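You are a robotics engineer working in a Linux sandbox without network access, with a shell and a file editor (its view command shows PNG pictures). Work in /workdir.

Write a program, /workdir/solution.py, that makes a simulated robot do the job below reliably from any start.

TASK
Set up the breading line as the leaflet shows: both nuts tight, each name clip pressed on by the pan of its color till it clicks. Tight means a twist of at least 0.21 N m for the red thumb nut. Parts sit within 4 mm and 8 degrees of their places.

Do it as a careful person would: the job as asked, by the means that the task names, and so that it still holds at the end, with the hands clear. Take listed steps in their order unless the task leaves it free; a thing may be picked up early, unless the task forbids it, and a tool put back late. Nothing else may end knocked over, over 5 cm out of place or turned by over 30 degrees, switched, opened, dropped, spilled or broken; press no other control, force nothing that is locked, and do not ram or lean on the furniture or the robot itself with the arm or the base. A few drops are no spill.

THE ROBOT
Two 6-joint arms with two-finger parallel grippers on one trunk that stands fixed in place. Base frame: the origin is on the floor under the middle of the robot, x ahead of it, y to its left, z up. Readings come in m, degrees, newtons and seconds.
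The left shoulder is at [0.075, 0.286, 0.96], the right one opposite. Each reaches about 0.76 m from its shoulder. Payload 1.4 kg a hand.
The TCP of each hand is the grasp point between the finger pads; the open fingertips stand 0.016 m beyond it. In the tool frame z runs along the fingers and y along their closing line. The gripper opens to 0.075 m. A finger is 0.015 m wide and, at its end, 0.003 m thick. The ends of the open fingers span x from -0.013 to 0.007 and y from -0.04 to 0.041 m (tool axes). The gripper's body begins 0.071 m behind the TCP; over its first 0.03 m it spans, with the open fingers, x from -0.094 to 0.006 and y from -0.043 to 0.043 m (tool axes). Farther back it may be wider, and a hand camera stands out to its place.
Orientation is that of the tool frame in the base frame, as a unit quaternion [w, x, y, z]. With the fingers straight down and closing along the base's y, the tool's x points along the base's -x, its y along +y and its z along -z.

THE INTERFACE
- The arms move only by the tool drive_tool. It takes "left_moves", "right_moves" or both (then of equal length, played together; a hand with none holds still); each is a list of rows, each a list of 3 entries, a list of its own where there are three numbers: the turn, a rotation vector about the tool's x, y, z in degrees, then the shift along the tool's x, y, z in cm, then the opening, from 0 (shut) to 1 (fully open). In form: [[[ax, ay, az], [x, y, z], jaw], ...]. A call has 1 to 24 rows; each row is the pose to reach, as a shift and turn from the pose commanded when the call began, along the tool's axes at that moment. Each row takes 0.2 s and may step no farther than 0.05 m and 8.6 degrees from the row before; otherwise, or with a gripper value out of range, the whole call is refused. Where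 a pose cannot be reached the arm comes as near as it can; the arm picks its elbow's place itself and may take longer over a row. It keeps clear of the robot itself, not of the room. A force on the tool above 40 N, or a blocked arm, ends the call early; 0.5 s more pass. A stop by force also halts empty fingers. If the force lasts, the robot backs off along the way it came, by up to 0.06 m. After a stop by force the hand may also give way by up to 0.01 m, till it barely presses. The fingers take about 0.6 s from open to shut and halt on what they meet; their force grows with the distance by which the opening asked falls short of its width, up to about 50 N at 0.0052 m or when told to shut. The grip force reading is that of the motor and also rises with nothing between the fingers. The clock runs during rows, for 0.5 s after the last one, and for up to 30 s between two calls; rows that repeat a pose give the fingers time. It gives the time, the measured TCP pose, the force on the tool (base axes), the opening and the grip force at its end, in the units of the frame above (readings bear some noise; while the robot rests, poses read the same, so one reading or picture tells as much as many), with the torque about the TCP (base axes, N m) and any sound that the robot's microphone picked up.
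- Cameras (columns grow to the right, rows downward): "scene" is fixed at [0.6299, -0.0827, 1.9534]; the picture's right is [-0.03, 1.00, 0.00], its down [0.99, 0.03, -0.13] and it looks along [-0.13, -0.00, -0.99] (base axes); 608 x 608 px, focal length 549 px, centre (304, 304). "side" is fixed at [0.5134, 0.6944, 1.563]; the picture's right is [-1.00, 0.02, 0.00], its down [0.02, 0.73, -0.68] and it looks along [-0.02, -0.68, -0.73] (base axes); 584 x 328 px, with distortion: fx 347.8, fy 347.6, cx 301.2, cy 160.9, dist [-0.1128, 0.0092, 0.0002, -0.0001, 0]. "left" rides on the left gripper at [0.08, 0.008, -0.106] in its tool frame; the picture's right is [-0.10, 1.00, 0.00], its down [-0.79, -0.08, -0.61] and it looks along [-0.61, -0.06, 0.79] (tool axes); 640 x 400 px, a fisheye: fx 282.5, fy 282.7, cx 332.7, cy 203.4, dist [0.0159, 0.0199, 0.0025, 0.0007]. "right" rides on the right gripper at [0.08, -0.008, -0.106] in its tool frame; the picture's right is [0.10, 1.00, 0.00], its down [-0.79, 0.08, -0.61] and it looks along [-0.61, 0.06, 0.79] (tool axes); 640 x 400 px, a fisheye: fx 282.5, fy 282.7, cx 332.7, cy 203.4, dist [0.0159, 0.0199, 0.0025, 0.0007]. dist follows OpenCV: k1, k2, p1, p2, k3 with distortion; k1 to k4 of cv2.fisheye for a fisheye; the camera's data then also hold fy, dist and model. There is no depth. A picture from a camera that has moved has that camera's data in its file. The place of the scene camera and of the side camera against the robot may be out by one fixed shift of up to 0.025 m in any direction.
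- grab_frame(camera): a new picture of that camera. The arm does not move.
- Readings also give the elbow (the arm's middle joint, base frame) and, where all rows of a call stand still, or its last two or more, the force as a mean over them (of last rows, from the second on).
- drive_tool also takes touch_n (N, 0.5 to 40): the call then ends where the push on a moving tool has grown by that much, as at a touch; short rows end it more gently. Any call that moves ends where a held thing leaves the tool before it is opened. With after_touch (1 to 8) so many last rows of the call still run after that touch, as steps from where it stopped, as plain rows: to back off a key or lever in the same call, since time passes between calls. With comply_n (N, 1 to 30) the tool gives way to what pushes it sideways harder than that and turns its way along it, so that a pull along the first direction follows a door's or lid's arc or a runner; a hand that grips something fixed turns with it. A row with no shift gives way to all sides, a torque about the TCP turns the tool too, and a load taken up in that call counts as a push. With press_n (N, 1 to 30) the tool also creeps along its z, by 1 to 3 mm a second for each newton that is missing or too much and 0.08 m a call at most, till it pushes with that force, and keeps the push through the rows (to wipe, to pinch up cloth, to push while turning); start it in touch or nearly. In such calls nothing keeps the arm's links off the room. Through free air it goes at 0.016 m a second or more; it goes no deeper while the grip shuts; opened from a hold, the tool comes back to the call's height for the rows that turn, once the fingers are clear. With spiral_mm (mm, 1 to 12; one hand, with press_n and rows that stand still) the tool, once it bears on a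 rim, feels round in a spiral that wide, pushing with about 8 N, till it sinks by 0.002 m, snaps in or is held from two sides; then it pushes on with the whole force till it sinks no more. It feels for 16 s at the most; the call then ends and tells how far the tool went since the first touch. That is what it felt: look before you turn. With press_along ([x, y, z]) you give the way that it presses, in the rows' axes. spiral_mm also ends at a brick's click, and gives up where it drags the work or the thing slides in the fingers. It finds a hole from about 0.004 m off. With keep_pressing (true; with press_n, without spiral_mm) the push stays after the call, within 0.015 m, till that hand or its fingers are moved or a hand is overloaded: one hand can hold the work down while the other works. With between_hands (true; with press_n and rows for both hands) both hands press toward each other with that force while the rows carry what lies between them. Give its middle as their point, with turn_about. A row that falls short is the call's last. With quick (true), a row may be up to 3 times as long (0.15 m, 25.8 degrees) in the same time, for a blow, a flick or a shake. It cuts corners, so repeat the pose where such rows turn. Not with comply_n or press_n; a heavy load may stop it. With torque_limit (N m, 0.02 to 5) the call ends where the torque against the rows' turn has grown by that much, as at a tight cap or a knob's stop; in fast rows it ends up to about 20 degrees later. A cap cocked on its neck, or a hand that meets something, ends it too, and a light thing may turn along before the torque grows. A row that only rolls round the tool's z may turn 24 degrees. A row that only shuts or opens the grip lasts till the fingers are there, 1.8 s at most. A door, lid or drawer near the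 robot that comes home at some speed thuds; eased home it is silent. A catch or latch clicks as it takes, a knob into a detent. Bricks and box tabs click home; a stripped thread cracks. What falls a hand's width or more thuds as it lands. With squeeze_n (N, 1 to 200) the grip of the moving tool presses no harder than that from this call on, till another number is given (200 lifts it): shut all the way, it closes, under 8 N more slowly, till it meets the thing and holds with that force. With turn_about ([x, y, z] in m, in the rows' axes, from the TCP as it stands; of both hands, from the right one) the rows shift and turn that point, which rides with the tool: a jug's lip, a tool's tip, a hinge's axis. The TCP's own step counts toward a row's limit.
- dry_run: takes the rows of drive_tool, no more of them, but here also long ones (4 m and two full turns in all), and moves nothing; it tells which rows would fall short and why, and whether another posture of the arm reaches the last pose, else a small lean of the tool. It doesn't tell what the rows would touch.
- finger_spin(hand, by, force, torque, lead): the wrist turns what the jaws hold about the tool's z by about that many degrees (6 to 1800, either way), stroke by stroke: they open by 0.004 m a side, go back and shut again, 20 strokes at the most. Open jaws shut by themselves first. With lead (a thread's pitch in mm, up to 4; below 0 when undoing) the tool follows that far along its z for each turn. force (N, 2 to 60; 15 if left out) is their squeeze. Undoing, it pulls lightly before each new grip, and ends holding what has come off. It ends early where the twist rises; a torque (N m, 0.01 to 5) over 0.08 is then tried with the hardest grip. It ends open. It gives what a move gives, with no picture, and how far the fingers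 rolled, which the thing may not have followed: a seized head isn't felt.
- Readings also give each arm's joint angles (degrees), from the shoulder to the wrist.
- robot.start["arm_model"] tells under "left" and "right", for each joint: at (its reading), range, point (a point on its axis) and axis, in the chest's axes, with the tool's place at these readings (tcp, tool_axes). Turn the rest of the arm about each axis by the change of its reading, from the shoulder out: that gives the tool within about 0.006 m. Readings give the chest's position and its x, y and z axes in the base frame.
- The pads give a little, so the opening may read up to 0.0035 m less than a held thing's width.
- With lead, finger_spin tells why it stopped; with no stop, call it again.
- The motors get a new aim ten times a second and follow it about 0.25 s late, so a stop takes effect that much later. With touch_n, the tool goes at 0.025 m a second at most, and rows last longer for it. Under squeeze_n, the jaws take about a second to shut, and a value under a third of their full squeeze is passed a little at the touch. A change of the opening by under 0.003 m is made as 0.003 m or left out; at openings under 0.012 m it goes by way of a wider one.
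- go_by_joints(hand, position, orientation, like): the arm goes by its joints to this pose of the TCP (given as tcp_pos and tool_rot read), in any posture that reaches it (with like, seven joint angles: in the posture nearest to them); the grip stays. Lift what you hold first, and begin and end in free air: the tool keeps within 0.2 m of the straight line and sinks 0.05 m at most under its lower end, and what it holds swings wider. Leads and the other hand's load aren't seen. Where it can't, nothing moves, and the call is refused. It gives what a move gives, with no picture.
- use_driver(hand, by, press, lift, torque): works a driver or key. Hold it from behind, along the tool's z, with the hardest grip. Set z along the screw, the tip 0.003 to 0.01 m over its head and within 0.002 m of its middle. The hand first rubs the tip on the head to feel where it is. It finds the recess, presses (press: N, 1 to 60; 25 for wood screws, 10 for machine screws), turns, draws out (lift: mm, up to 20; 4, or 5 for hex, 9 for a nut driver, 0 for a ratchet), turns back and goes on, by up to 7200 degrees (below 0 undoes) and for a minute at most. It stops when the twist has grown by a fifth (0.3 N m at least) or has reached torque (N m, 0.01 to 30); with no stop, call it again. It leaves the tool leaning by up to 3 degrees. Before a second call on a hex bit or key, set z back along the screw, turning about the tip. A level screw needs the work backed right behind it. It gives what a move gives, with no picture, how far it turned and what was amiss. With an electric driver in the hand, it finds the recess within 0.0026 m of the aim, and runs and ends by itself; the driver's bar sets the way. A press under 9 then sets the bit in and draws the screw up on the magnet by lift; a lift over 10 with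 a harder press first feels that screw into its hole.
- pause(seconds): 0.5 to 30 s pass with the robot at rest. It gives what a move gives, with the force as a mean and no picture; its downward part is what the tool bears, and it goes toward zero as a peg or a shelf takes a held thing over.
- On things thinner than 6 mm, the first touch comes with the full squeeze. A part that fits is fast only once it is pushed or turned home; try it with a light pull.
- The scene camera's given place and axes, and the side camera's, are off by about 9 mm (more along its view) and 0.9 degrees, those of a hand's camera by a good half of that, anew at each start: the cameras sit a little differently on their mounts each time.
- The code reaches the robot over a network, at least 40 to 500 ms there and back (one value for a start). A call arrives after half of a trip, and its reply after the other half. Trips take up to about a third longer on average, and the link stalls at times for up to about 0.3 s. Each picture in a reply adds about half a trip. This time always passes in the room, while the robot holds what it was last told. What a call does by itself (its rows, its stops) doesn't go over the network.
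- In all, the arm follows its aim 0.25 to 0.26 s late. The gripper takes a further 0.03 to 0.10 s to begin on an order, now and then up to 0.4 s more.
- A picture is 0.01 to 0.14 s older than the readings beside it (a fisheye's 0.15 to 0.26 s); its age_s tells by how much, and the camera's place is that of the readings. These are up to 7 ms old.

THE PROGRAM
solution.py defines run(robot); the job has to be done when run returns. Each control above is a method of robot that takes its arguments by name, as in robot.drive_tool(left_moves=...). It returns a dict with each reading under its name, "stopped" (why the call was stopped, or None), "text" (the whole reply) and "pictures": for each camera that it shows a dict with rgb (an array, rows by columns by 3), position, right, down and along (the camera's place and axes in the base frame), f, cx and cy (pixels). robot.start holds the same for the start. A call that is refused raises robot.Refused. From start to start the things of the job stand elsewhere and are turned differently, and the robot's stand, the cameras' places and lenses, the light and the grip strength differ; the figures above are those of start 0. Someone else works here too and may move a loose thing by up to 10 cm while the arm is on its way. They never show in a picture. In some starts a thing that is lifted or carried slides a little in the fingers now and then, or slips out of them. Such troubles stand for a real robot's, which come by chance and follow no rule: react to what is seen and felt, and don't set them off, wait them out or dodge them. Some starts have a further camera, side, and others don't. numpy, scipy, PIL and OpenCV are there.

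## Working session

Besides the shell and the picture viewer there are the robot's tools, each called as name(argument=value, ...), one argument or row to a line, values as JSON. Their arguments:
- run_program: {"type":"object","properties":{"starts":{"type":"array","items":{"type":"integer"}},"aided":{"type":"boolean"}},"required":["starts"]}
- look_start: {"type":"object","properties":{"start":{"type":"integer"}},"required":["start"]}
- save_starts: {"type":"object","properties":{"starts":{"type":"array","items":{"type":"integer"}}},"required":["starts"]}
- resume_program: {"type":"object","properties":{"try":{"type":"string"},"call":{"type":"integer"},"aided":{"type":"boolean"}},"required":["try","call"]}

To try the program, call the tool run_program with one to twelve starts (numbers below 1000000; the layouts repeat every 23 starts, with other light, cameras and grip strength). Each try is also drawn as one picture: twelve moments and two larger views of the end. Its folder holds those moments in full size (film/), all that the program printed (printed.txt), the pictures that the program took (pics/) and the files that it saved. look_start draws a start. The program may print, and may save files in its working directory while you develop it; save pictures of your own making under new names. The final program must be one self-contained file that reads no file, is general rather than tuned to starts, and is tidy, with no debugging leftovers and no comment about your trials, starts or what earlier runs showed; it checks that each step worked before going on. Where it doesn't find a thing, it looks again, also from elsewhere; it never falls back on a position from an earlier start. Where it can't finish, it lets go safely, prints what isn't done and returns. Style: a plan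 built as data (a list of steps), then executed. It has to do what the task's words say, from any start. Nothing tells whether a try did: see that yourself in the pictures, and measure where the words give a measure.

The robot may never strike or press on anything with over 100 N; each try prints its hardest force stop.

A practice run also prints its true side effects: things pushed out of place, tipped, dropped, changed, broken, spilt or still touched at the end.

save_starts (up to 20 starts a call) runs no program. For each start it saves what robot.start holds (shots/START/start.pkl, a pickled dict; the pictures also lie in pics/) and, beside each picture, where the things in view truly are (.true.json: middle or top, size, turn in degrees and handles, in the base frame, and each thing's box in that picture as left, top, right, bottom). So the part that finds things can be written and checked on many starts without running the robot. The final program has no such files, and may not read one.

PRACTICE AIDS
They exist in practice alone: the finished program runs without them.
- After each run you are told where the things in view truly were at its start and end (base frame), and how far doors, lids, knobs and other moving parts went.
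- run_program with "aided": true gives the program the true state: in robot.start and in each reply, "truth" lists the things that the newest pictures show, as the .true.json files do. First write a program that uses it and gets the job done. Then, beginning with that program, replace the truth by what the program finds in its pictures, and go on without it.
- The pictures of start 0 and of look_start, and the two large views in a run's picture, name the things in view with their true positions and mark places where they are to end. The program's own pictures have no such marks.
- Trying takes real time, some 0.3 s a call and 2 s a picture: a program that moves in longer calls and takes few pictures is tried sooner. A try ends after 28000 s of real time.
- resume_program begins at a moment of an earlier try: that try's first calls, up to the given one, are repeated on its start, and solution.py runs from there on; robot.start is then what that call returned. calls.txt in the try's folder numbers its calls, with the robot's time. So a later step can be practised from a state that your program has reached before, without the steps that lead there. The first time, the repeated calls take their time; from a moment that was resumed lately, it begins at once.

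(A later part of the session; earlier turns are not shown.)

```bash
cd /workdir && cat src/g_parts.py src/h_find.py
```

```text
# ---------------------------------------------------------------- the parts (mm, from the middle of the foot)

DECK, FLOOR = 58, 5
WINDOWS = (-105, 0, 105)
STUD_X, STUD_Y, STUD_TOP = 110, 98, 76
RIB_Y, RIB_TOP = -98, 63.5
CUP_HOLE = (187.5, 30)


def frame_shape():
    deck = (DECK - 2.6, DECK)
    cuts = [-165] + [x + side * 45.6 for x in WINDOWS for side in (-1, 1)] + [220]
    boxes = [(-165, 220, -115, -73.5, *deck), (-165, 220, 73.5, 118, *deck), (-165, 220, -115, 118, 2.3, FLOOR)]
    boxes += [(x0, x1, -74, 74, *deck) for x0, x1 in zip(cuts[::2], cuts[1::2])]
    boxes += [(x, x + 2.7, -115, 118, 3, DECK - 1) for x in (-165, 217.3)]
    boxes += [(x - 15, x + 15, RIB_Y - 3.75, RIB_Y + 3.75, DECK - 1, RIB_TOP) for x in WINDOWS]
    studs = [(x, STUD_Y, 3.7, DECK, STUD_TOP) for x in (-STUD_X, STUD_X)]
    return Shape(boxes, studs, [ring(*CUP_HOLE, DECK, 21)], spacing=4)


def guard_shape():
    holes = [ring(x, 0, 5, 4.8, 12) for x in (-STUD_X, STUD_X)]
    return Shape([(-140, 140, -15.5, 19.5, 0, 5), (-85, 85, 4.3, 8.3, 1, 75)], lines=holes, spacing=3)


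def pan_shape():
    rims = [[(x * 50.5, y * 78, z) for x, y in ((-1, -1), (1, -1), (1, 1), (-1, 1), (-1, -1))] for z in (48, 50)]
    blocks = [(-38.5, 38.5, -66, 66, 0, 2)]
    for side in (-1, 1):
        for inner, outer, z in ((0, 8, (48, 50)), (-1, 1, (25, 48)), (-5, -3.5, (0, 25))):
            blocks += [(*sorted((side * (42.5 + inner), side * (42.5 + outer))), -70 - outer, 70 + outer, *z),
                       (-42.5 - outer, 42.5 + outer, *sorted((side * (70 + inner), side * (70 + outer))), *z)]
    return Shape(lines=rims + rounded(42.5, 70, 50, 8) + rounded(39.2, 66.6, 0, 8), blocks=blocks, spacing=3)


def grid_shape(bars, half):
    boxes = [(x - half, x + half, -60, 60, 9, 12) for x in np.linspace(half - 33.3, 33.3 - half, bars)]
    for side in (-1, 1):
        boxes += [(-33, 33, side * 52 - 2, side * 52 + 2, 4, 9), (-2, 2, *sorted((side * 36, side * 57.5)), 9, 42)]
    return Shape(boxes, spacing=3)


def bridge_shape():
    return Shape([(-16.5, 16.5, -60, 60, 10.5, 13.5), (-16.5, -14, -60, 60, 0, 12.5),
                  (14, 16.5, -60, 60, 0, 12.5), (-2, 2, -20, 20, 12.5, 30)])


def leaflet_shape():
    sheet = [[(x * 210, y * 134, y * 265) for x, y in ((-1, 0), (1, 0), (1, 1), (-1, 1), (-1, 0))]]
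    return Shape(lines=sheet, blocks=[(-210, 210, 27 * k + 27, 195, 0, 53 * k + 53) for k in range(5)], spacing=6)


PINCH = pose((0, 0, -0.009))
PITCHES = (-25, -12, 0, 10, 20, 28, 35, 41, 46, 50, 54, 59, 65, 72)
# Fingers that shut askew on a part turn it their way; that takes one which is out of square reach.
TWISTS = (0, -15, 15, -30, 30)


def hand_pose(point, heading, pitch):
    """The tool's pose when its fingertips pinch at a point, close level and lean toward a heading."""
    return pose(point, rot_z(heading) @ rot_y(-pitch) @ FINGERS_DOWN) @ PINCH


class Kind:
    """What alike parts share.
    face: the rectangle (x0, x1, y0, y1) and the height that show from above.
    period: the turn in degrees that leaves the part the same, 0 for a round one.
    holds: where the fingers may pinch it (x, y, z), the heading along its faces there, its width, a cost.
    wobble: by how many degrees it may sit askew between the pads."""

    def __init__(self, shape, face, period, holds, squeeze=200, wobble=1.5):
        self.shape, self.period, self.squeeze, self.wobble = shape, period, squeeze, wobble
        self.outline, self.face_height = np.reshape(face[:4], (2, 2)) * MM, face[4] * MM
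        self.footprint = np.array(list(itertools.product(*np.linspace(*self.outline.T, 13).T, [0])))
        self.turns = np.array([pose(rotation=rot_z(angle)) for angle in range(0, 360, period or 15)])
        ways = [([hand_pose(np.multiply(point, MM), heading + flip + twist, pitch) for twist in TWISTS],
                 width * MM, cost + (pitch / 40) ** 2 + max(0, pitch - 50) / 4)
                for *point, heading, width, cost in holds for flip in (0, 180) for pitch in PITCHES]
        self.approaches, self.widths, self.costs = map(np.array, zip(*ways))
        self.grasps, self.pitches = self.approaches[:, 0], np.resize(PITCHES, len(ways))
        turned = (self.turns[:, None] @ self.grasps).reshape(len(self.turns), -1, 16)
        self.twins = np.array([length(rows[:, None] - turned[0]).argmin(1) for rows in turned])

    def turned_round(self, at):
        """The pose at which the part has the same outline, but faces the other way."""
        middle = pose((*self.outline.mean(1), 0))
        return at @ middle @ pose(rotation=rot_z(180)) @ inverse(middle)

    def alike(self, at, other):
        """Whether the part's outline is much the same at two poses."""
        askew = abs(wrap(yaw_of(at) - yaw_of(other), 180)) if self.period else 0
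        return length(gap(at, other)[:3]) < 0.008 and askew < 6

    def kinship(self, grasp):
        """From 0 to 1, how much each grasp is like this one."""
        apart = self.grasps - self.grasps[grasp]
        return np.exp(-(length(apart[:, :3, 3]) / 0.04) ** 2 - (apart[:, :3, :3] ** 2).sum((1, 2)))

    def any_turn(self, costs):
        """Costs by grasp, where each of the turns that leave the part the same will do."""
        return costs[..., self.twins].min(-2)


FRAME = Kind(frame_shape(), (-165, 220, -115, 120, DECK), 360,
             [(x, y, DECK - 2, 90, 14, abs(x - 27) / 50) for x in (-52.5, 52.5) for y in (-52, -35, 35, 52)]
             + [(x, y, DECK - 2, 0, width, 0.5) for x in (-80, -20, 22, 80, 128) for y, width in ((-94.25, 41.5), (95.75, 44.5))])
GUARD = Kind(guard_shape(), (-140, 140, -15.5, 19.5, 5), 360,
             [(x, 6.25, 62, 0, 3.5, abs(x) / 60) for x in range(-60, 61, 20)], wobble=0.7)
NUT = Kind(Shape(posts=[(0, 0, 13.8, 4.7, 16), (0, 0, 9.4, 0, 4.7)], lines=[ring(0, 0, 16, 4.4, 12)]), (-14, 14, -14, 14, 14), 0,
           [(0, 0, 11.5, heading, 28, 0) for heading in range(0, 180, 15)])
PAN = Kind(pan_shape(), (-50.5, 50.5, -78, 78, 50), 180,
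           [(x, y, 48, 90, 8, abs(y) / 50) for x in (-46.5, 46.5) for y in (-48, -24, 0, 24, 48)]
           + [(x, y, 48, 0, 8, 0.8 + abs(x) / 50) for x in (-22, 0, 22) for y in (-74, 74)], wobble=3)
TABS = [(0, y, 34, heading, width, cost) for y in (-46, 46) for heading, width, cost in ((90, 4, 0), (0, 21.5, 1))]
SIFTER = Kind(grid_shape(9, 2.5), (-33, 33, -60, 60, 12), 180, TABS)
DRAINER = Kind(grid_shape(5, 1.7), (-33, 33, -60, 60, 12), 180, TABS)
BRIDGE = Kind(bridge_shape(), (-16.5, 16.5, -60, 60, 12), 180, [(0, 0, 25, 90, 4, 0), (0, 0, 25, 0, 40, 1.5)])
CLIP = Kind(Shape([(-26, 26, -10, 10, 0, 14)]), (-26, 26, -10, 10, 12), 180,
            [(0, 0, 11.5, 0, 20, 0), (0, 0, 11.5, 90, 52, 4)])
CUP = Kind(Shape(posts=[(0, 0, 19.5, 0, 85)], lines=[ring(0, 0, 85, 17.5)], spacing=3), (-20, 20, -20, 20, 85), 0,
           [(0, 0, 70, heading, 39, 0) for heading in range(0, 180, 15)], 25)
LEAFLET = leaflet_shape()

# Colours against the table's, as logarithms: brightness, red over green, green over blue.
STEEL, WHITE, YELLOW, ORANGE = (0.55, 0, 0), (0.7, 0.02, 0.04), (0.3, 0.18, 0.9), (0.3, 0.5, 0.4)
RED, GREEN, BLUE, PURPLE = (0.05, 0.72, 0.08), (0.14, -0.4, 0.35), (-0.13, -0.33, -0.37), (-0.07, 0.2, -0.3)

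PARTS = [("frame", FRAME, STEEL), ("white pan", PAN, WHITE), ("yellow pan", PAN, YELLOW),
         ("orange pan", PAN, ORANGE), ("guard", GUARD, STEEL), ("sifting grid", SIFTER, BLUE),
         ("draining grid", DRAINER, PURPLE), ("bridge 1", BRIDGE, GREEN), ("bridge 2", BRIDGE, GREEN),
         ("nut 1", NUT, RED), ("nut 2", NUT, RED), ("egg clip", CLIP, YELLOW), ("crumbs clip", CLIP, ORANGE),
         ("starch clip", CLIP, WHITE), ("cup", CUP, STEEL)]


# ---------------------------------------------------------------- finding parts anywhere on the table

CELL = 0.003
GROUND = np.stack(np.meshgrid(np.arange(0.17, 0.95, CELL), np.arange(-0.8, 0.8, CELL), indexing="ij"), -1)


def outside(kind, points):
    """How far points, given in a part's own x and y, lie outside its outline."""
    if kind.period == 0:
        return length(points) - kind.outline[0, 1]
    return np.maximum(kind.outline[:, 0] - points, points - kind.outline[:, 1]).max(-1)


def likeness(tints, colour):
    """From 0 to 1, how well tints agree with a colour."""
    brightness, chroma, wanted = tints[..., 0], tints[..., 1:], np.array(colour[1:])
    if length(wanted) < 0.1:
        return np.clip(brightness / (0.6 * colour[0]) - 0.3, 0, 1) * np.exp(-(length(chroma - wanted) / 0.16) ** 2)
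    along = chroma @ unit(wanted)
    across = length(chroma - along[..., None] * unit(wanted))
    return np.clip(1.6 * along / length(wanted) - 0.2, 0, 1) * np.exp(-(across / (0.3 * along.clip(0.2))) ** 2)


def correlate(image, pattern):
    return cv2.filter2D(image.astype(np.float32), -1, pattern.astype(np.float32), borderType=cv2.BORDER_CONSTANT)


class Chart:
    """A picture redrawn as seen from above, to search for parts by their colour and outline."""

    def __init__(self, view, camera):
        self.view, self.camera = view, camera
        colours, shown = self.layer(TABLE)
        middle = shown & (np.abs(GROUND[..., 0] - 0.58) < 0.2) & (np.abs(GROUND[..., 1]) < 0.6)
        self.table = np.median(colours[middle], 0)

    def layer(self, height):
        return self.view.from_above(self.camera, np.dstack([GROUND, np.full(GROUND.shape[:2], height)]))

    def tints(self, height):
        colours, shown = self.layer(height)
        red, green, blue = np.moveaxis(np.log((colours.clip(0) + 4) / (self.table + 4)), -1, 0)
        return np.dstack([(red + green + blue) / 3, red - green, green - blue]) * shown[..., None]

    def covered(self, shape, at, height):
        """Which cells of the layer at this height a part covers in the picture."""
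        eye, points = self.camera[:3, 3], apply(at, shape.points)
        spots = eye[:2] + (points[:, :2] - eye[:2]) * ((eye[2] - height) / (eye[2] - points[:, 2:]))
        cells = ((spots - GROUND[0, 0]) / CELL).round().astype(np.int32)[:, ::-1]
        return cv2.fillConvexPoly(np.zeros(GROUND.shape[:2], np.uint8), cv2.convexHull(cells), 1) > 0

    def colour_scores(self, kind, colour, height, others):
        """Yaws, and for each of them and each cell how well the colours there suit a part's outline."""
        tints = self.tints(height)
        free = ~np.any([self.covered(*other, height) for other in others] + [tints[..., 0] == 0], 0)
        inner = likeness(tints, colour) * free
        strange = (1 - np.exp(-(length(tints * (0.3, 1, 1)) / 0.15) ** 2)) * free
        bands = [(inner, -1, 0, 1), (np.maximum(inner, 0.5 * strange), 0.003, 0.014, -1)]
        if kind is CUP:
            glint = tints[..., 0] * free
            bands = [(glint, -0.004, 0.001, 2), (glint, -0.012, -0.005, -1), (glint, 0.003, 0.008, -1),
                     (strange, -1, 0.02, -1)]
        half = int(length(np.abs(kind.outline).max(1)) / CELL) + 8
        cells = np.stack(np.mgrid[-half:half + 1, -half:half + 1], -1) * CELL
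        yaws = np.arange(0, max(kind.period, 1), 6 if half > 45 else 12)
        scores = np.zeros((len(yaws), *inner.shape), np.float32)
        for score, yaw in zip(scores, yaws):
            beyond = outside(kind, cells @ rot_z(yaw)[:2, :2])
            for image, low, high, weight in bands:
                band = (beyond > low) & (beyond <= high)
                score += correlate(image, band * (weight / band.sum()))
        return yaws, scores

    def edge_scores(self, shape, height):
        """Yaws, and for each of them and each cell how well the edges there suit those of the frame's deck.
        Directions are squared as complex numbers, so that an edge counts whichever side of it is brighter."""
        slope = np.dstack(np.gradient(self.tints(height)[..., 0])) @ (1, 1j)
        edges = gaussian_filter(slope ** 2 / (np.abs(slope) ** 2 + 0.03 ** 2), 1)
        top = np.abs(shape.points[:, 2] - DECK * MM) < 1e-4
        yaws, half = np.arange(0, 360, 2), int(length(shape.points).max() / CELL) + 1
        scores = np.zeros((len(yaws), *edges.shape), np.float32)
        for score, yaw in zip(scores, yaws):
            points, steps = (values[top] @ rot_z(yaw)[:2].T for values in (shape.points, shape.steps))
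            pattern = np.zeros((2 * half + 1,) * 2, complex)
            np.add.at(pattern, tuple((points / CELL + half).round().astype(int).T), -(unit(steps) @ (1, 1j)) ** 2)
            score += (correlate(edges.real, pattern.real) + correlate(edges.imag, pattern.imag)) / top.sum()
        return yaws, scores

    def candidates(self, kind, colour, floor, others, count=4):
        """Likely poses of a part that stands at this height, the best first, each with its score."""
        height = floor + kind.face_height
        yaws, scores = (self.edge_scores(kind.shape, height) if kind is FRAME
                        else self.colour_scores(kind, colour, height, others))
        best, found = scores.max(0), []
        for _ in range(count):
            cell = np.unravel_index(best.argmax(), best.shape)
            found.append((flat_pose(*GROUND[cell], yaws[scores[:, cell[0], cell[1]].argmax()], floor), best[cell]))
            best[length(GROUND - GROUND[cell]) < 0.03] = -9
        return found

    def find(self, kind, colour, others, floor=TABLE, camera_doubt=np.zeros(6)):
        """The best fit of a part among its candidates: its pose, a mark of up to 1, and the camera's pose."""
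        results, found = [], self.candidates(kind, colour, floor, others)
        for at, score in found:
            if score < found[0][1] - 0.3:
                break
            for start in [at, kind.turned_round(at)][:1 + (kind.period == 360)]:
                body = Body("part", kind.shape, start, spread(5, 0.3, 0.2, 5 * (kind.period > 0)))
                fit = Fit(self.view, self.camera, np.diag(camera_doubt ** 2), [body]).solve(search=True)
                results.append((body.pose, 0.7 * body.agreement + 0.3 * score, fit.camera))
        return max(results, key=lambda result: result[1])

    def find_leaflet(self, frame):
        """The leaflet, which stands somewhere behind the frame, by its outline."""
        x, y = apply(frame, (*FRAME.outline.mean(1), 0))[:2]
        starts = itertools.product((0.19, 0.25), (-0.12, 0, 0.12), (-102, -90, -78))
        sheets = [Body("leaflet", LEAFLET, flat_pose(x + ahead, y + aside, yaw), spread(25, 1, 0.7, 4))
                  for ahead, aside, yaw in starts]
        return max(sheets, key=lambda sheet: Fit(self.view, self.camera, np.zeros((6, 6)), [sheet]).solve(True).score)
```

```bash
cd /workdir && cat src/i_world.py src/j_terrain.py
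```

```text
# ---------------------------------------------------------------- what is where

SURVEYED = spread(3, 0.3, 0.2, 2)
RESTING = spread(0.25, 0.05, 0.03, 0.12)
SLIPPING = spread(0.1, 0.4, 0.3, 0.2)
SEEN, WELL_SEEN, IN_VIEW = 0.3, 0.55, 12


class Part(Body):
    def __init__(self, name, kind, colour):
        super().__init__(name, kind.shape, None, SURVEYED)
        self.kind, self.colour = kind, colour
        self.holder = self.in_hand = self.seat = self.taken_from = None
        self.moves, self.tight, self.stalls, self.twists, self.slips = 0, False, 0, [], []
        self.mishaps = {hand: np.zeros(len(kind.grasps)) for hand in SIDE}
        if kind is not FRAME:
            self.cov[6:, 6:] = np.diag((0.5 * MM / np.abs(kind.shape.bounds).max(0)) ** 2)

    def loosen(self, slide, pivot):
        """Sets the doubt about a held part to how far it may have slid and pivoted between the pads."""
        tool = self.pose @ inverse(self.in_hand)
        lever = self.pose[:3, 3] - (tool @ inverse(PINCH))[:3, 3]
        axes, wobble = tool[:3, :3].T, self.kind.wobble
        ways = np.block([[axes, 0 * axes], [np.cross(axes, lever), axes]])
        ways *= np.r_[np.array([slide, 0.4, slide]) * MM, np.array([wobble, pivot, wobble]) * DEG][:, None]
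        self.doubt(ways.T @ ways)

    def refitted(self, fit, start):
        """A copy of the part, searched for by itself in the picture of a fit, far around a pose."""
        trial = copy.copy(self)
        trial.pose, trial.cov, trial.carrier = start, self.cov.copy(), None
        if self.holder:
            trial.loosen(4, 8)
        else:
            trial.doubt(spread(6, 3, 3, 6) if self.seat else spread(8, 0.3, 0.2, 8))
        others = [body for body in fit.bodies if body is not self]
        Fit(fit.view, fit.camera, np.zeros((6, 6)), [trial], others).solve(True)
        return trial

    def adopt(self, trial):
        vars(self).update(vars(trial), carrier=self.carrier)

    @property
    def missing(self):
        """Whether the last picture had the part's place in view, and did not show it there."""
        return self.seen > IN_VIEW and self.agreement < SEEN

    def confirm(self, in_view=False):
        if self.missing or in_view and self.seen <= IN_VIEW:
            raise Trouble(f"the {self.name} is not where it was expected")


class World:
    """The parts' poses, kept up to date from the scene camera and the hands' cameras."""

    def __init__(self, robot):
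        self.robot = robot
        self.parts = {name: Part(name, kind, colour) for name, kind, colour in PARTS}
        self.frame = self.parts["frame"]
        self.scene_camera = self.leaflet = self.table = None
        self.troubled = False
        self.arms = [Arm(robot, hand) for hand in SIDE]

    def seated(self):
        return [part for part in self.parts.values() if part.seat]

    def loose(self):
        """The parts that stand on the table, but for the frame."""
        return [part for part in self.parts.values() if not part.carrier and part is not self.frame]

    def things(self, without=None):
        things = [(part.shape, part.pose) for part in self.parts.values() if part is not without and not part.holder]
        return things + [(LEAFLET, self.leaflet @ pose((0, -0.04, 0)))]

    def terrain(self, without=None):
        return Terrain(self.things(without))

    def floor_room(self, poses, part, frames=()):
        """How far a part at each of the poses would be from other things, and from the frame at further poses."""
        free = np.ones(TERRAIN_SIZE, np.uint8)
        for shape, at in self.things(without=part) + [(FRAME.shape, at) for at in frames]:
            paint(free, apply(at, shape.points), 0)
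        cells = cells_of(placed(poses, part.kind.footprint))
        return cv2.distanceTransform(free, cv2.DIST_L2, 3)[cells[..., 0], cells[..., 1]].min(-1) * MM

    def overhang(self, poses, part):
        """How far a part at each of the poses would stand out beyond where the table is known to be."""
        points = placed(poses, part.kind.footprint)[..., :2]
        return np.maximum(self.table[0] - points, points - self.table[1]).max((-1, -2))

    def outline_table(self):
        """The table is known to lie under the parts and between them."""
        points = np.vstack([apply(part.pose, part.kind.footprint) for part in self.parts.values()])
        self.table = np.array([points.min(0), points.max(0)])[:, :2]

    def move_frame(self, to):
        shift = to @ inverse(self.frame.pose)
        for part in self.parts.values():
            if part is self.frame or part.carrier == "frame":
                part.pose = shift @ part.pose

    def scene_view(self):
        return View(self.robot.grab_frame(camera="scene")["pictures"]["scene"])

    def survey(self):
        """Finds all parts in the scene camera's picture, and by their sizes that camera's height."""
        view = self.scene_view()
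        self.frame.pose, _, camera = Chart(view, view.stated).find(FRAME, STEEL, [], TABLE, spread(0, 20, 0, 0))
        chart = Chart(view, camera)
        self.leaflet = chart.find_leaflet(self.frame.pose).pose
        self.find_loose(chart)
        for part in self.parts.values():
            part.doubt(spread(8, 0.2, 0.1, 2))
        fit = Fit(view, camera, np.diag(spread(0, 6, 0.4, 0) ** 2), list(self.parts.values())).solve()
        self.scene_camera = fit.camera
        for part in self.parts.values():
            part.doubt(SURVEYED)
        self.frame.doubt(RESTING)
        self.outline_table()

    def find_loose(self, chart):
        others = [(LEAFLET, self.leaflet)] + [(part.shape, part.pose) for part in self.parts.values() if part not in self.loose()]
        for part in self.loose():
            found, part.mark, _ = chart.find(part.kind, part.colour, others)
            if part.kind is GUARD and part.pose is not None and found[:3, 0] @ part.pose[:3, 0] < 0:
                found = GUARD.turned_round(found)
            if part.pose is None or part.mark > 0.35 and not part.kind.alike(found, part.pose):
                part.pose = found
            part.doubt(SURVEYED)
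            others.append((part.shape, part.pose))

    def survey_again(self):
        """Finds the frame and the loose parts anew, since any of them may have been moved."""
        view = self.scene_view()
        chart = Chart(view, self.scene_camera)
        frame, *riders = (Body(part.name, part.shape, part.pose, RESTING, part.carrier)
                          for part in self.parts.values() if part not in self.loose())
        frame.doubt(spread(8, 0.2, 0.1, 4))
        Fit(view, self.scene_camera, np.zeros((6, 6)), [frame, *riders]).solve(True)
        self.move_frame(frame.pose if frame.agreement > SEEN else chart.find(FRAME, STEEL, [])[0])
        self.frame.doubt(SURVEYED)
        for part in self.parts.values():
            if part.carrier and not part.seat:
                part.doubt(spread(10, 0.3, 0.2, 5))
        self.find_loose(chart)

    def look(self, arm, target=None):
        """Updates the arm's true pose and the parts' from a picture of the hand's camera.
        With a target the fit searches widely, and for that part once more if it is not well seen."""
        view = arm.picture()
        mask_gripper(view, arm.mount, arm.opening)
        camera, cov, _ = arm.camera_belief()
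        bodies = [part for part in self.parts.values() if part.holder in (None, arm)]
        for part in bodies:
            part.cov[:6, :6] += np.diag((SLIPPING if part.holder else RESTING) ** 2)
            if part.holder:
                part.move_to(camera @ inverse(arm.mount) @ part.in_hand)
        fit = Fit(view, camera, cov, bodies).solve(search=target is not None)
        arm.learn_camera(fit.camera, fit.cov[:6, :6])
        if target and target is not self.frame and target.agreement < WELL_SEEN:
            trial = target.refitted(fit, target.pose)
            if trial.agreement > target.agreement + 0.08 and trial.seen > 0.6 * target.seen:
                target.adopt(trial)
        if arm.load:
            arm.load.in_hand = inverse(arm.tool) @ arm.load.pose
        return fit


# ---------------------------------------------------------------- keeping the hand clear

MARGINS = (1, 2, 3, 5, 7, 10, 14, 20)
TERRAIN_ORIGIN, TERRAIN_SIZE = np.array([-0.1, -0.95]), (1200, 1900)


def cells_of(points):
    cells = ((points[..., :2] - TERRAIN_ORIGIN) / MM + 0.5).astype(np.int32)
    return cells.clip(0, np.subtract(TERRAIN_SIZE, 1))


def paint(image, points, value):
    """Fills the convex hull of points on a map with cells of 1 mm."""
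    return cv2.fillConvexPoly(image, cv2.convexHull(cells_of(points)[:, ::-1].astype(np.int32)), value)


def placed(poses, points):
    """The points at each of the poses."""
    return points @ np.swapaxes(poses[..., :3, :3], -1, -2) + poses[..., None, :3, 3]


class Terrain:
    """The height of what stands on the table, grown sideways by each of the margins."""

    def __init__(self, things):
        tops = []
        for shape, at in things:
            solids = [list(itertools.product(*box)) for box in np.stack([shape.low, shape.high], -1)]
            solids += [np.vstack([ring(x, y, z, radius) for z in ends]) for x, y, radius, *ends in shape.posts]
            tops += [apply(at, corners) for corners in solids]
        heights = np.full(TERRAIN_SIZE, TABLE, np.float32)
        for corners in sorted(tops, key=lambda corners: corners[:, 2].max()):
            paint(heights, corners, float(corners[:, 2].max()))
        self.layers = []
        for step in np.diff((0, *MARGINS)):
            heights = cv2.dilate(heights, cv2.getStructuringElement(cv2.MORPH_ELLIPSE, (2 * step + 1,) * 2))
            self.layers.append(heights)
        self.layers = np.array(self.layers)

    def headroom(self, poses, cloud, extra=0):
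        """For each pose, how high a cloud stays over the terrain, with its margins so many levels wider."""
        points, levels = placed(poses, cloud[0]), cloud[1]
        cells = cells_of(points)
        ground = self.layers[np.minimum(levels + extra, len(MARGINS) - 1), cells[..., 0], cells[..., 1]]
        return (points[..., 2] - ground - levels * MM).min(-1)


SIGHT_LINE = np.linspace((0.018, 0, -0.017), (0.068, 0, -0.089), 25), np.zeros(25, int)


@functools.cache
def hand_cloud(opening_mm):
    """Points on the gripper and its camera, with the level of margin that each needs."""
    pieces = [*gripper_pieces(opening_mm * MM), *(np.array(list(itertools.product(*box))) * MM for box in CAMERA)]
    points = np.vstack([fill(corners, count) for corners, count in zip(pieces, (6, 4, 4, 3) * 2 + (7, 4, 3, 4))])
    points = points[np.unique((points / 0.003).round(), axis=0, return_index=True)[1]]
    return points, np.digitize(-points[:, 2], np.array([0, 15, 35, 55]) * MM)
```

```bash
cd /workdir && cat src/k_choose.py
```

```text
# ---------------------------------------------------------------- choosing arms, grasps and places

FINGER_ROOM, RELEASE_ROOM = 0.012, 0.007
HANDLING_COST, TOWING_COST, MISHAP_COST = 4, 2, 3
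# Where a part can stand on the frame's deck for a while: x, y, yaw and a cost.
DECK_SPOTS = {GUARD: [(x, y * step, yaw, abs(y)) for x, step in ((-143, 35), (-52.5, 60), (52.5, 60), (175, 60))
                      for y in (-1, 0, 1) for yaw in (-90, 90)],
              NUT: [(x, -94, 0, 2) for x in (-52.5, 52.5)]}
STROKE_HEADINGS, STROKE_PITCHES = np.arange(-270, 270, 6), (0, 15, 28, 35, 41, 46, 50)
STROKE_HEIGHT, STROKE_OPENING, LONGEST_STROKE = 0.0155, 0.037, 90
STROKES = np.array([[hand_pose(EZ * STROKE_HEIGHT, heading, pitch) for heading in STROKE_HEADINGS]
                    for pitch in STROKE_PITCHES])
FRICTION_RADIUS = 0.19
# The robot's own body ends at this x and z; balls about the hand keep clear of it.
BODY_EDGE = np.array([0.166, 0.851])
HAND_BALLS = np.array([[-0.044, 0, -0.055, 0.065], [-0.044, 0, -0.122, 0.052], [0.08, 0, -0.106, 0.015]])

Way = collections.namedtuple("Way", "cost arm grasp twist spot")
Tow = collections.namedtuple("Tow", "arm grasp shift frames blockers")


def reach_cost(arm, tools):
    """How awkward it is for the arm to come down to each of the poses; infinite where it cannot."""
    balls = placed(tools, HAND_BALLS[:, :3])[..., ::2]
    apart = (length(np.maximum(balls - BODY_EDGE, 0)) - HAND_BALLS[:, 3]).min(-1)
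    cost = np.where(apart > 0.018, np.exp(3 - apart / 0.01), np.inf)
    for height in (0, 0.04):
        joints, spare = arm.joints_for(tools + np.outer((0, 0, height, 0), (0, 0, 0, 1)))
        room = np.minimum(joints - JOINT_RANGE[:, 0], JOINT_RANGE[:, 1] - joints).min(-1)
        room = np.minimum(room, joints[..., 1] + 30)
        cost = cost + np.where((spare > 0.004) & (room > 5), np.exp(1 - spare / 0.012) + np.exp(1 - room / 8), np.inf)
    return cost


def clearance_cost(terrain, tools, openings):
    """How tight it is around the gripper and its camera's view at each of the poses; infinite where it would touch."""
    openings = np.broadcast_to(np.minimum(openings, FULL_OPENING) / MM, tools.shape[:-2]).round().ravel()
    flat, cost = tools.reshape(-1, 4, 4), np.full(len(openings), np.inf)
    for opening, first in itertools.product(set(openings), range(0, len(flat), 1000)):
        clear = first + np.flatnonzero(openings[first:first + 1000] == opening)
        for extra, price in enumerate((3, 1.2, 0.4, 0)):
            clear = clear[terrain.headroom(flat[clear], hand_cloud(opening), extra) > 0.5 * MM]
            cost[clear] = price
    return (cost + 3 * (terrain.headroom(flat, SIGHT_LINE) < 0)).reshape(tools.shape[:-2])


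def tool_costs(arms, terrain, tools, openings, wanted=True):
    """For each arm, the cost of having its hand at each of the poses."""
    costs = np.where(wanted, [reach_cost(arm, tools) for arm in arms], np.inf)
    usable = np.isfinite(costs).any(0)
    costs[:, usable] += clearance_cost(terrain, tools[usable], np.broadcast_to(openings, usable.shape)[usable])
    return costs


def finger_room(twist):
    return FINGER_ROOM + np.abs(twist) * 0.6 * MM


def terrain_later(world, part, frame):
    """The terrain by the time of a part's turn, with the frame at this pose and the seats before it taken."""
    earlier = itertools.takewhile(lambda seat: part.name not in seat.names, SEATS)
    things = [(seat.kind.shape, frame @ seat.pose) for seat in earlier] + [(FRAME.shape, frame)]
    return Terrain(things + [(other.shape, other.pose) for other in world.loose() if other is not part])


def pick_costs(world, part, terrain=None):
    """The cost of taking a part from where it is, by arm, grasp and twist."""
    kind, twists = part.kind, np.array(TWISTS)
    tools = part.pose @ kind.approaches
    turned = tools @ inverse(kind.grasps)[:, None]
    free = world.floor_room(turned, part) > 0
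    free &= (kind.period > 0) & (part.carrier is None)
    openings = kind.widths[:, None] + finger_room(twists)
    costs = tool_costs(world.arms, terrain or world.terrain(), tools, openings, free | (twists == 0))
    mishaps = np.array([part.mishaps[arm.hand] for arm in world.arms])
    return costs + (kind.costs + MISHAP_COST * mishaps)[..., None] + np.abs(twists) / 6


def seat_costs(world, seat, frame, also=()):
    """The cost of letting a part go at a seat, by arm and grasp, were the frame at this pose and more seats taken."""
    kind, shift = seat.kind, frame @ inverse(world.frame.pose)
    terrain = Terrain([(other.shape, shift @ other.pose) for other in [world.frame] + world.seated()]
                      + [(other.kind.shape, frame @ other.pose) for other in also])
    costs = tool_costs(world.arms, terrain, frame @ seat.goals[:, None] @ kind.grasps, kind.widths + seat.room)
    return kind.any_turn((costs + seat.prices[:, None]).min(1)) + seat.steepness


def free_spots(world, part, tow):
    """Poses where a part could stand for a while: as they are now, as they are after a tow, and their costs."""
    places = np.vstack(GROUND[::6, ::6])
    spots = np.array([flat_pose(0, 0, yaw) for yaw in range(0, part.kind.period or 1, 30)])[:, None].repeat(len(places), 1)
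    spots[..., :2, 3] = places
    room = world.floor_room(spots, part, tow.frames if tow else ())
    free = (room > 0.008) & (world.overhang(spots, part) < 0)
    now = later = spots[free]
    costs = 2.5 * np.exp(-room[free] / 0.02)
    terrain, sole = world.terrain(part), (part.kind.footprint + 0.012 * EZ, np.full(len(part.kind.footprint), 4))
    towing_hand = apply(FRAME.grasps[tow.grasp] if tow else pose(EZ), hand_cloud(60)[0])
    for x, y, yaw, cost in DECK_SPOTS.get(part.kind, ()):
        at = flat_pose(x * MM, y * MM, yaw, DECK * MM)
        clear = part.shape.distance(apply(inverse(at), towing_hand)).min() > 0.02
        if clear and (part.kind is GUARD or not tow) and terrain.headroom(world.frame.pose @ at, sole) > 0:
            later = np.vstack([later, [(tow.frames[-1] if tow else world.frame.pose) @ at]])
            now, costs = np.vstack([now, [world.frame.pose @ at]]), np.r_[costs, cost]
    return now, later, costs + 2 * length(now[:, :2, 3] - part.pose[:2, 3]) + HANDLING_COST


def best_way(world, costs, spot=None):
    arm, grasp, twist = np.unravel_index(costs.argmin(), costs.shape)
    return Way(costs.min(), world.arms[arm], grasp, twist, spot)


def way_by_spot(world, part, picks, seats, tow=None):
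    """The best way to a spot from which the part can go on to its seat, after the tow if there is one."""
    kind, openings = part.kind, part.kind.widths + FINGER_ROOM
    now, later, costs = free_spots(world, part, tow)
    terrains = world.terrain(part), terrain_later(world, part, tow.frames[-1]) if tow else world.terrain(part)

    def totals(down, up):
        up = up + kind.costs
        onward = np.minimum((up + seats[:, None]).min((0, 2)), up.min((0, 2)) + 5 * HANDLING_COST)
        return kind.any_turn(down), onward + (kind.any_turn(down) + picks.min(-1)[:, None]).min((0, 2))

    best = Way(np.inf, None, 0, 0, None)
    if len(now):
        reaches = [np.array([reach_cost(arm, at[:, None] @ kind.grasps) for arm in world.arms]) for at in (now, later)]
        bounds = costs + totals(*reaches)[1]
        for batch in np.array_split(bounds.argsort(), len(now) // 30 + 1)[:12]:
            if bounds[batch[0]] >= best.cost:
                break
            down, total = totals(*[tool_costs(world.arms, terrain, at[batch, None] @ kind.grasps, openings)
                                   for terrain, at in zip(terrains, (now, later))])
            k = (total + costs[batch]).argmin()
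            way = best_way(world, picks + down[:, k, :, None], now[batch[k]])._replace(cost=total[k] + costs[batch[k]])
            best = min(best, way, key=lambda way: way.cost)
    return best


def way_to_seat(world, part, seat):
    """The best way for a part toward its seat: straight there, or to a spot where it is taken anew."""
    picks, seats = pick_costs(world, part), seat_costs(world, seat, world.frame.pose)
    ways = [best_way(world, picks + seats[..., None])]
    if np.isfinite(picks.min()) and ways[0].cost > picks.min() + seats.min() + HANDLING_COST + 2:
        ways.append(way_by_spot(world, part, picks + part.moves ** 2, seats))
    return min(ways, key=lambda way: way.cost)


def hindrance(world, seat, empty):
    """How much harder the other empty seats get to reach once this one is taken."""
    costs = [[min(seat_costs(world, other, world.frame.pose, also).min(), 30) for also in ([seat], [])]
             for other in empty if other is not seat]
    return sum(after - before for after, before in costs)


def stroke_costs(costs):
    """From the costs along STROKE_HEADINGS, those of strokes by their first heading and their span."""
    costs, spans = np.minimum(costs, 1e4), np.arange(3, LONGEST_STROKE // 6 + 1)
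    sums, first = np.cumsum(costs, -1), np.arange(1, len(STROKE_HEADINGS) - spans[-1])[:, None]
    means = (sums[..., first + spans] - sums[..., first - 1]) / (spans + 1)
    ends = costs[..., first] + costs[..., first + spans]
    steepness = (np.maximum(np.array(STROKE_PITCHES) - 32, 0) / 6) ** 2
    return means + 0.3 * ends + 55 / spans + steepness[:, None, None], first[:, 0], spans


@functools.cache
def seat_tools():
    """For each seat, the hand's poses there in the frame's axes, with their costs among the parts before it."""
    frame, found = flat_pose(0.5, 0, 0), []
    things = [(FRAME.shape, frame)]
    for seat in SEATS:
        terrain, kind = Terrain(things), seat.kind
        tools = seat.goals[:, None] @ kind.grasps
        costs = clearance_cost(terrain, frame @ tools, kind.widths + seat.room) + seat.prices[:, None]
        costs += kind.costs + seat.steepness
        found.append((tools[costs < costs.min() + 16], costs[costs < costs.min() + 16]))
        if kind is NUT:
            tools = seat.pose @ STROKES
            found.append((tools, clearance_cost(terrain, frame @ tools, STROKE_OPENING)))
        things.append((kind.shape, frame @ seat.pose))
    return found


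def working_costs(world, frames):
    """How awkward all the seats are to reach with the frame at each of these poses."""
    total = 0
    for tools, costs in seat_tools():
        clear = np.isfinite(costs)
        reach = np.full((len(world.arms), len(frames), *costs.shape), np.inf)
        reach[:, :, clear] = [reach_cost(arm, frames[:, None] @ tools[clear]) + costs[clear] for arm in world.arms]
        if costs.ndim > 1:
            reach = stroke_costs(reach)[0]
        total = total + np.minimum(np.moveaxis(reach, 1, 0).reshape(len(frames), -1).min(1), 40)
    return total


def towed(frame, point, shift):
    """The frame's poses while a point of it is drawn along a straight way; it swings in behind that point."""
    frames, count = [], max(1, round(float(length(shift)) / 0.015))
    for _ in range(count):
        lever = frame[:3, :3] @ (point - (*FRAME.outline.mean(1), 0))
        swing = np.cross(lever, shift / count)[2] / (FRICTION_RADIUS ** 2 + length(lever[:2]) ** 2)
        frame = nudge(frame @ pose(point), np.r_[shift / count, 0, 0, swing]) @ pose(-point)
        frames.append(frame)
    return np.array(frames)


def tows_from(world, grips, point, longest, fixed):
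    """The tows that the best of some grips at one point of the frame allow, each with its cost."""
    frame, loose = world.frame.pose, world.loose()
    own = np.flatnonzero(np.isfinite(grips).any(0))
    for reach, angle in itertools.product(np.arange(0.03, longest, 0.02), range(130, 231, 10)):
        shift = rot_z(angle) @ EX * reach
        costs = grips[:, own] + [reach_cost(arm, pose(shift) @ frame @ FRAME.grasps[own]) for arm in world.arms]
        arm, grasp = np.unravel_index(costs.argmin(), costs.shape)
        frames = towed(frame, point, shift)
        overhang = world.overhang(frames[-1], world.frame)
        if costs.min() < 12 and overhang < 0.03:
            gaps = np.array([outside(FRAME, placed(inverse(frames) @ part.pose, part.kind.footprint)[..., :2]).min()
                             for part in loose])
            blockers = [part for part, room in zip(loose, gaps) if room < 0.004 + 0.04 * reach]
            cost = TOWING_COST + 0.5 * costs.min() + 10 * reach + np.exp(-gaps.clip(0) / 0.012).sum()
            cost += max(overhang - 0.012, 0) / 0.01
            cost += sum(HANDLING_COST * (0.3 + part.moves + part.kind.face_height / 0.05) for part in blockers)
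            cost += sum(1000 for part in blockers if part in fixed)
            yield cost, Tow(world.arms[arm], own[grasp], shift, frames, blockers)


def hemmed_in(world, frame):
    """The loose parts that would get much harder to take with the frame at this pose."""
    return [part for part in world.loose()
            if outside(FRAME, apply(inverse(frame) @ part.pose, part.kind.footprint)[:, :2]).min() < 0.07
            and pick_costs(world, part, terrain_later(world, part, frame)).min() > pick_costs(world, part).min() + 6]


def choose_tow(world, fixed):
    """How best to draw the frame to where all its seats are in reach, if at all. Parts in fixed stay.
    A frame that can be held in few places is first drawn only a little nearer."""
    grips = tool_costs(world.arms, world.terrain(), world.frame.pose @ FRAME.grasps, FRAME.widths + FINGER_ROOM)
    grips = np.where(grips + FRAME.costs < 12, grips + FRAME.costs, np.inf)
    points = (FRAME.grasps @ inverse(PINCH))[:, :3, 3].round(4)
    usable = np.unique(points[np.isfinite(grips).any(0)], axis=0)
    options = [option for point in usable for option in
               tows_from(world, np.where((points == point).all(1), grips, np.inf), point, 0.26 if len(usable) > 6 else 0.1, fixed)]
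    poses = [world.frame.pose] + [tow.frames[-1] for _, tow in options]
    keys = np.round([[at[0, 3] / 0.015, at[1, 3] / 0.04, yaw_of(at) / 6] for at in poses])
    _, first, same = np.unique(keys, axis=0, return_index=True, return_inverse=True)
    totals = 2 * working_costs(world, np.array(poses)[first])[same.ravel()] + ([0] + [cost for cost, _ in options])
    if totals.argmin() == 0:
        return None
    tow = options[totals.argmin() - 1][1]
    tow.blockers.extend(part for part in hemmed_in(world, tow.frames[-1]) if part not in tow.blockers + fixed)
    tow.blockers.sort(key=lambda part: part.kind is GUARD)
    return tow
```

```bash
cd /workdir && cat src/l_handle.py
```

```text
# ---------------------------------------------------------------- carrying parts

ROUGH, HOVER = spread(3, 3, 3, 3), 0.004
OFFSETS = np.vstack(np.mgrid[-10:10.1:0.5, -10:10.1:0.5].T) * MM


def cloud_of(arm):
    """The cloud of the hand with what it holds."""
    points, levels = hand_cloud(round(max(arm.opening, arm.jaw) / MM))
    if arm.load:
        held = apply(arm.load.in_hand, arm.load.shape.points[::2])
        points, levels = np.vstack([points, held]), np.r_[levels, np.zeros(len(held), int)]
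    return points, levels


def height_to_clear(world, arm, tool, extra=5):
    """How far the hand has to be over a pose to be clear of everything there."""
    return max(0.0, -world.terrain().headroom(tool, cloud_of(arm), extra))


def rise(world, arm, more=0.005):
    """Lifts the hand gently out of what stands around it."""
    arm.line(raised(arm.tool, height_to_clear(world, arm, arm.tool) + more), STEADY)


def travel(world, arm, goal):
    """Goes to a true pose by the lowest way that is clear."""
    terrain, cloud, start = world.terrain(), cloud_of(arm), arm.tool
    for level in min(start[2, 3], goal[2, 3]) + np.arange(0, 0.25, 0.015):
        up, down = (arm.straight(end, raised(end, max(level - end[2, 3], 0))) for end in (start, goal))
        across = np.linspace(up[-1], down[-1], int(np.abs(up[-1] - down[-1]).max() / 1.5) + 2)
        if terrain.headroom(np.array([arm.tool_at(joints) for joints in across]), cloud, 4).min() > 0.012:
            break
    arm.follow(np.vstack([up[1:], down[::-1]]), BRISK)


def park(world, arms):
    for arm in arms:
        if np.abs(arm.joints - PARKED).max() > 10:
            travel(world, arm, arm.tool_at(PARKED))


def hover_over(world, arm, part, grasp, opening):
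    """Brings the open fingers to just over a part, guided by the hand's camera."""
    park(world, [other for other in world.arms if other is not arm])
    arm.jaw = min(opening, FULL_OPENING)
    height = height_to_clear(world, arm, part.pose @ grasp)
    travel(world, arm, raised(part.pose @ grasp, height + 0.022))
    world.look(arm, part)
    part.confirm(in_view=True)
    arm.settle(raised(part.pose @ grasp, height + 0.006), SNUG * 1.5)
    world.look(arm)
    part.confirm()
    arm.settle(raised(part.pose @ grasp, height + 0.006), SNUG * (2, 2, 3, 2, 2, 2))


def reach_for(world, arm, part, grasp, opening):
    """Brings the open fingers round a part."""
    hover_over(world, arm, part, grasp, opening)
    arm.settle(part.pose @ grasp, SNUG * 1.5)
    world.look(arm)
    part.confirm()
    arm.settle(part.pose @ grasp, SNUG * 1.2)
    if arm.tool[2, 3] > (part.pose @ grasp)[2, 3] + 0.005:
        raise Trouble(f"the fingers do not get round the {part.name}")


def shut_on(arm, part, width, squeeze=None):
    """Shuts the fingers, and makes sure that they hold something of the right width."""
    arm.grip(0, squeeze_n=squeeze or part.kind.squeeze)
    if not max(width - 0.005, 0.001) < arm.opening < width + 0.004:
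        raise Trouble(f"the fingers did not close on the {part.name}")


def pick(world, part, way):
    kind, arm = part.kind, way.arm
    reach_for(world, arm, part, kind.approaches[way.grasp, way.twist], kind.widths[way.grasp] + finger_room(TWISTS[way.twist]))
    shut_on(arm, part, kind.widths[way.grasp])
    arm.load, arm.empty_bias = part, arm.bias
    part.holder, part.carrier, part.seat = arm, "camera", None
    # Shut fingers centre the part and square it up; along the pads it stays as it was seen.
    off = gap(inverse(part.pose @ kind.approaches[way.grasp, way.twist]) @ arm.tool, np.eye(4))
    part.in_hand = inverse(kind.grasps[way.grasp] @ nudge(np.eye(4), off * (1, 0, 1, 0, 1, 0)))
    part.pose = arm.tool @ part.in_hand
    part.loosen(2 if way.twist else 0.6, 2)
    arm.settle(raised(arm.tool, 0.015), ROUGH * 1.5, tries=3)
    world.look(arm, part)
    part.confirm()


def best_goal(world, arm, goals, prices, room):
    """Of some poses for the part in hand, in any of its turns, the one that suits the arm best."""
    part = arm.load
    goals = goals[:, None] @ part.kind.turns
    tools, terrain = goals @ inverse(part.in_hand), world.terrain()
    costs = np.minimum(reach_cost(arm, tools), 100) + prices[:, None]
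    costs += np.minimum(clearance_cost(terrain, tools, arm.opening + room), 8)
    costs -= np.minimum(terrain.headroom(tools, hand_cloud(round((arm.opening + room) / MM))), 0) / MM
    best = np.unravel_index(costs.argmin(), costs.shape)
    if costs[best] > 50:
        raise Trouble(f"the {part.name} cannot be put down the way it is held")
    return goals[best]


def carry_over(world, arm, goal):
    """Brings the part in hand to safely over a pose, and looks."""
    part, tool = arm.load, goal @ inverse(arm.load.in_hand)
    travel(world, arm, raised(tool, max(HOVER, height_to_clear(world, arm, tool)) + 0.015))
    part.cov[:6, :6] += np.diag((3 * SLIPPING) ** 2)
    world.look(arm, part)


def close_in(world, arm, goal, tolerance):
    """Brings the part in hand to where a short dip ends at goal(), a pose that follows from what each picture shows."""
    def tool(over):
        return pose(arm.slope() * over) @ goal() @ inverse(arm.load.in_hand)

    for over in (2 * HOVER, HOVER, HOVER, HOVER):
        arm.settle(tool(over), tolerance * (1.5 if over > HOVER else 1), tries=4)
        world.look(arm)
        if length(arm.scale(tolerance * (1, 1, 2, 1, 1, 1)) @ gap(tool(HOVER), arm.tool)) < 1.2:
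            break


def let_go(world, arm, room, resting):
    """Opens the fingers, lifts them clear, and looks for the part near where it should come to rest."""
    part = arm.load
    arm.relax()
    arm.grip(max(arm.opening + room + 0.002, 0.013))
    arm.load, arm.bias, part.holder, part.pose = None, arm.empty_bias, None, resting
    part.carrier = "frame" if resting[2, 3] > TABLE + 0.003 else None
    part.doubt(spread(2, 2, 1.5, 2.5) if part.seat else SURVEYED)
    rise(world, arm, 0.01)
    world.look(arm, part)


def set_down(world, arm, spots, prices):
    """Stands the part in hand on the table or the frame's deck, at the best of some spots."""
    part, spot = arm.load, best_goal(world, arm, spots, prices, RELEASE_ROOM)
    carry_over(world, arm, raised(spot, 0.003))
    close_in(world, arm, lambda: raised(spot, 0.003), ROUGH)
    arm.bear(arm.straight(arm.tool, spot @ inverse(part.in_hand))[1:])
    at = arm.tool @ part.in_hand
    let_go(world, arm, RELEASE_ROOM, flat_pose(*at[:2, 3], yaw_of(at), spot[2, 3]))
    part.confirm()


def misfit(world, part, seat):
    """How far a part is from its seat: a shift and a turn in the frame's axes."""
    at = inverse(world.frame.pose) @ (part.holder.tool @ part.in_hand if part.holder else part.pose)
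    miss = min((gap(at, seat.pose @ way) for way in part.kind.turns), key=lambda miss: length(miss[3:]))
    return miss * (1, 1, 1, 1, 1, part.kind.period > 0)


def held_fast(world, arm, seat):
    """Whether the part in hand stays on its seat when it is pushed to either side."""
    joints, places = arm.joints, []
    for side in (-1, 1):
        arm.lean(joints, 3.5 * side * arm.tool[:3, 1] - 2.5 * EZ, 4)
        world.look(arm)
        places.append(misfit(world, arm.load, seat)[:2])
    arm.lean(joints, -2.5 * EZ, 3)
    return length(places[1] - places[0]) < 3 * MM and length(places[0]) < 7 * MM


def lower_onto(arm, tool, rim, snug):
    """Lets the hand down past a rim at some height over a pose, and on to that pose.
    Into a snug seat it goes under a light push, for as long as it sinks."""
    arm.dip(arm.tool[2, 3] - tool[2, 3] - rim + 0.005)
    before = np.inf
    while snug and 0.5 * MM < (height := arm.tool[2, 3] - tool[2, 3]) < before - 0.7 * MM:
        arm.dip(0.002, push=1.5)
        before = height
    if not snug:
        arm.bear(arm.straight(arm.tool, tool)[1:])


def next_offset(world, arm, seat, misses):
    """Where the part in hand most likely seems to be when it truly is over its seat, given the offsets and heights
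    at which it has met the rim. Pictures tell least about its distance, and that shows in the rim's height."""
    sight = unit(arm.load.pose[:3, 3] - (arm.tool @ arm.mount)[:3, 3]) @ world.frame.pose[:3, :3]
    cov = np.outer(sight, sight) * (3 * MM) ** 2 + np.diag(seat.doubt ** 2)
    errors = np.c_[OFFSETS, np.full(len(OFFSETS), misses[-1][2] - seat.entry - 0.7 * MM)]
    chances = 1 / (4 + (errors @ inverse(cov) * errors).sum(1)) ** 3
    for miss in misses:
        chances *= 1 - 0.85 * np.exp(-(length(OFFSETS - miss[:2]) / seat.play) ** 2)
    return OFFSETS[chances.argmax()]


def press_home(arm):
    """Pushes the clip in hand down ever harder. Tells whether it has clicked."""
    joints = arm.joints
    for push in (6, 10, 14, 18, 22, 26, 29, 32):
        arm.lean(joints, -push * EZ, 5)
        if clicked := "snap" in arm.heard or "click" in arm.heard:
            break
    arm.relax(9)
    return clicked


def insert(world, arm, seat):
    """Puts the part in hand on its seat and lets it go. Where it meets the rim, it is lifted and tried a little aside."""
    part, frame = arm.load, world.frame
    local = inverse(frame.pose) @ best_goal(world, arm, frame.pose @ seat.goals, seat.prices, seat.room)
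    release, rim, offset, misses = (local - seat.pose)[2, 3], seat.entry, np.zeros(2), []

    def goal(height):
        return frame.pose @ pose((*offset, height - release)) @ local

    carry_over(world, arm, goal(rim))
    for _ in range(9):
        part.confirm()
        close_in(world, arm, lambda: goal(rim), seat.tolerance)
        part.confirm()
        frame.confirm()
        arm.heard = ""
        lower_onto(arm, goal(release) @ inverse(part.in_hand), rim - release, seat.snug)
        world.look(arm)
        miss = misfit(world, part, seat)[:3]
        sunk = miss[2] < (release + 0.005 if seat.entry - release > 0.008 else rim - 1.7 * MM) and length(miss[:2]) < 0.008
        if sunk and (part.kind is not NUT or held_fast(world, arm, seat)) and (part.kind is not CLIP or press_home(arm)):
            turned = min(part.kind.turns, key=lambda way: length(gap(local, seat.pose @ way)[3:]))
            part.seat = seat
            return let_go(world, arm, seat.room, raised(frame.pose @ seat.pose @ turned, seat.thread))
        misses.append((*offset, miss[2]))
        rim = np.clip(np.max(misses, 0)[2], seat.entry - 0.001, seat.entry + 0.005)
        offset = next_offset(world, arm, seat, misses)
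        arm.relax()
        arm.line(raised(arm.tool, max(rim + 0.005 - miss[2], 0.005)))
    raise Trouble(f"the {part.name} does not go onto its seat")


# ---------------------------------------------------------------- the frame and the nuts

THREAD_PITCH, TIGHT_TWIST = 1.2 * MM, 0.22


def tow_frame(world, tow):
    """Pinches a web of the frame's deck and draws the frame along, with no more force than it takes."""
    arm, frame = tow.arm, world.frame
    reach_for(world, arm, frame, FRAME.grasps[tow.grasp], FRAME.widths[tow.grasp] + FINGER_ROOM)
    shut_on(arm, frame, FRAME.widths[tow.grasp])
    start, held = arm.tool, inverse(frame.pose) @ arm.tool
    point = (held @ inverse(PINCH))[:3, 3]
    way, total = unit(tow.shift), length(tow.shift)
    first, pull, trim, done = frame.pose, 8.0, np.zeros(6), 0.0
    while done < total - 0.004 and pull < 34:
        here, aim = (arm.joints_for(towed(first, point, way * far)[-1] @ held)[0] for far in (done, min(done + 0.012, total)))
        trim += 0.6 * (here - arm.joints)
        arm.lean(aim + trim, pull * way, 4)
        moved = (arm.tool @ inverse(PINCH) - start @ inverse(PINCH))[:3, 3] @ way - done
        done += moved
        pull += np.clip((0.009 - moved) / 0.005, -2, 1.5)
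        world.move_frame(towed(first, point, way * done)[-1])
    arm.relax(9)
    arm.grip(FRAME.widths[tow.grasp] + FINGER_ROOM)
    for part in world.parts.values():
        if part is frame or part.carrier:
            part.doubt(spread(5, 0.2, 0.1, 4) if part is frame else SURVEYED)
    rise(world, arm, 0.04)
    world.look(arm, frame)
    frame.confirm()


def screw_down(world, nut):
    """Gives a nut some strokes down its stud. At the bottom the grip hardens till it meets enough twist."""
    tools = world.frame.pose @ nut.seat.pose @ STROKES
    costs, firsts, spans = stroke_costs(tool_costs(world.arms, world.terrain(nut), tools, STROKE_OPENING))
    for hand, pitch in nut.slips:
        costs[hand, pitch] += MISHAP_COST
    if costs.min() > 100 or len(nut.twists) > 150:
        raise Trouble(f"the {nut.name} cannot be turned tight")
    hand, pitch, first, span = np.unravel_index(costs.argmin(), costs.shape)
    arm, stroke = world.arms[hand], STROKES[pitch, firsts[first]:firsts[first] + spans[span] + 1][::-1]

    def set_height(height):
        nut.pose = raised(world.frame.pose @ nut.seat.pose, np.clip(height, 0, nut.seat.thread))
        nut.doubt(spread(0.3, 0.7, 0.2, 0))
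        return misfit(world, nut, nut.seat)[2]

    set_height(misfit(world, nut, nut.seat)[2])
    nut.slips.append((hand, pitch))
    back = stroke[len(stroke) // 2::-1]
    reach_for(world, arm, nut, back[0], STROKE_OPENING)
    height = set_height(misfit(world, nut, nut.seat)[2])
    for _ in range(16):
        arm.follow(arm.joints_for(nut.pose @ back)[0][1:], STEADY)
        shut_on(arm, nut, NUT.widths[0], min(25 + 8 * nut.stalls, 200))
        arm.bear(arm.joints_for(nut.pose @ stroke)[0][1:], -EZ * (height > 0.0055), STEADY)
        nut.twists.append(arm.reply[arm.hand + "_torque"][2])
        arm.jaw = STROKE_OPENING
        arm.relax()
        if height < 2.5 * MM:
            twists = np.array(nut.twists[-2:]) - np.median(nut.twists[:12])
            nut.stalls += twists[-1] > TIGHT_TWIST / 2
            nut.tight = twists.min() > (2 if nut.stalls < 6 else 1) * TIGHT_TWIST
        if nut.tight:
            break
        height, back = set_height(height - THREAD_PITCH * spans[span] * 6 / 360), stroke[::-1]
    nut.slips.pop()
    nut.doubt(spread(0.3, 1, 0.2, 0))
    rise(world, arm)
    world.look(arm)
```

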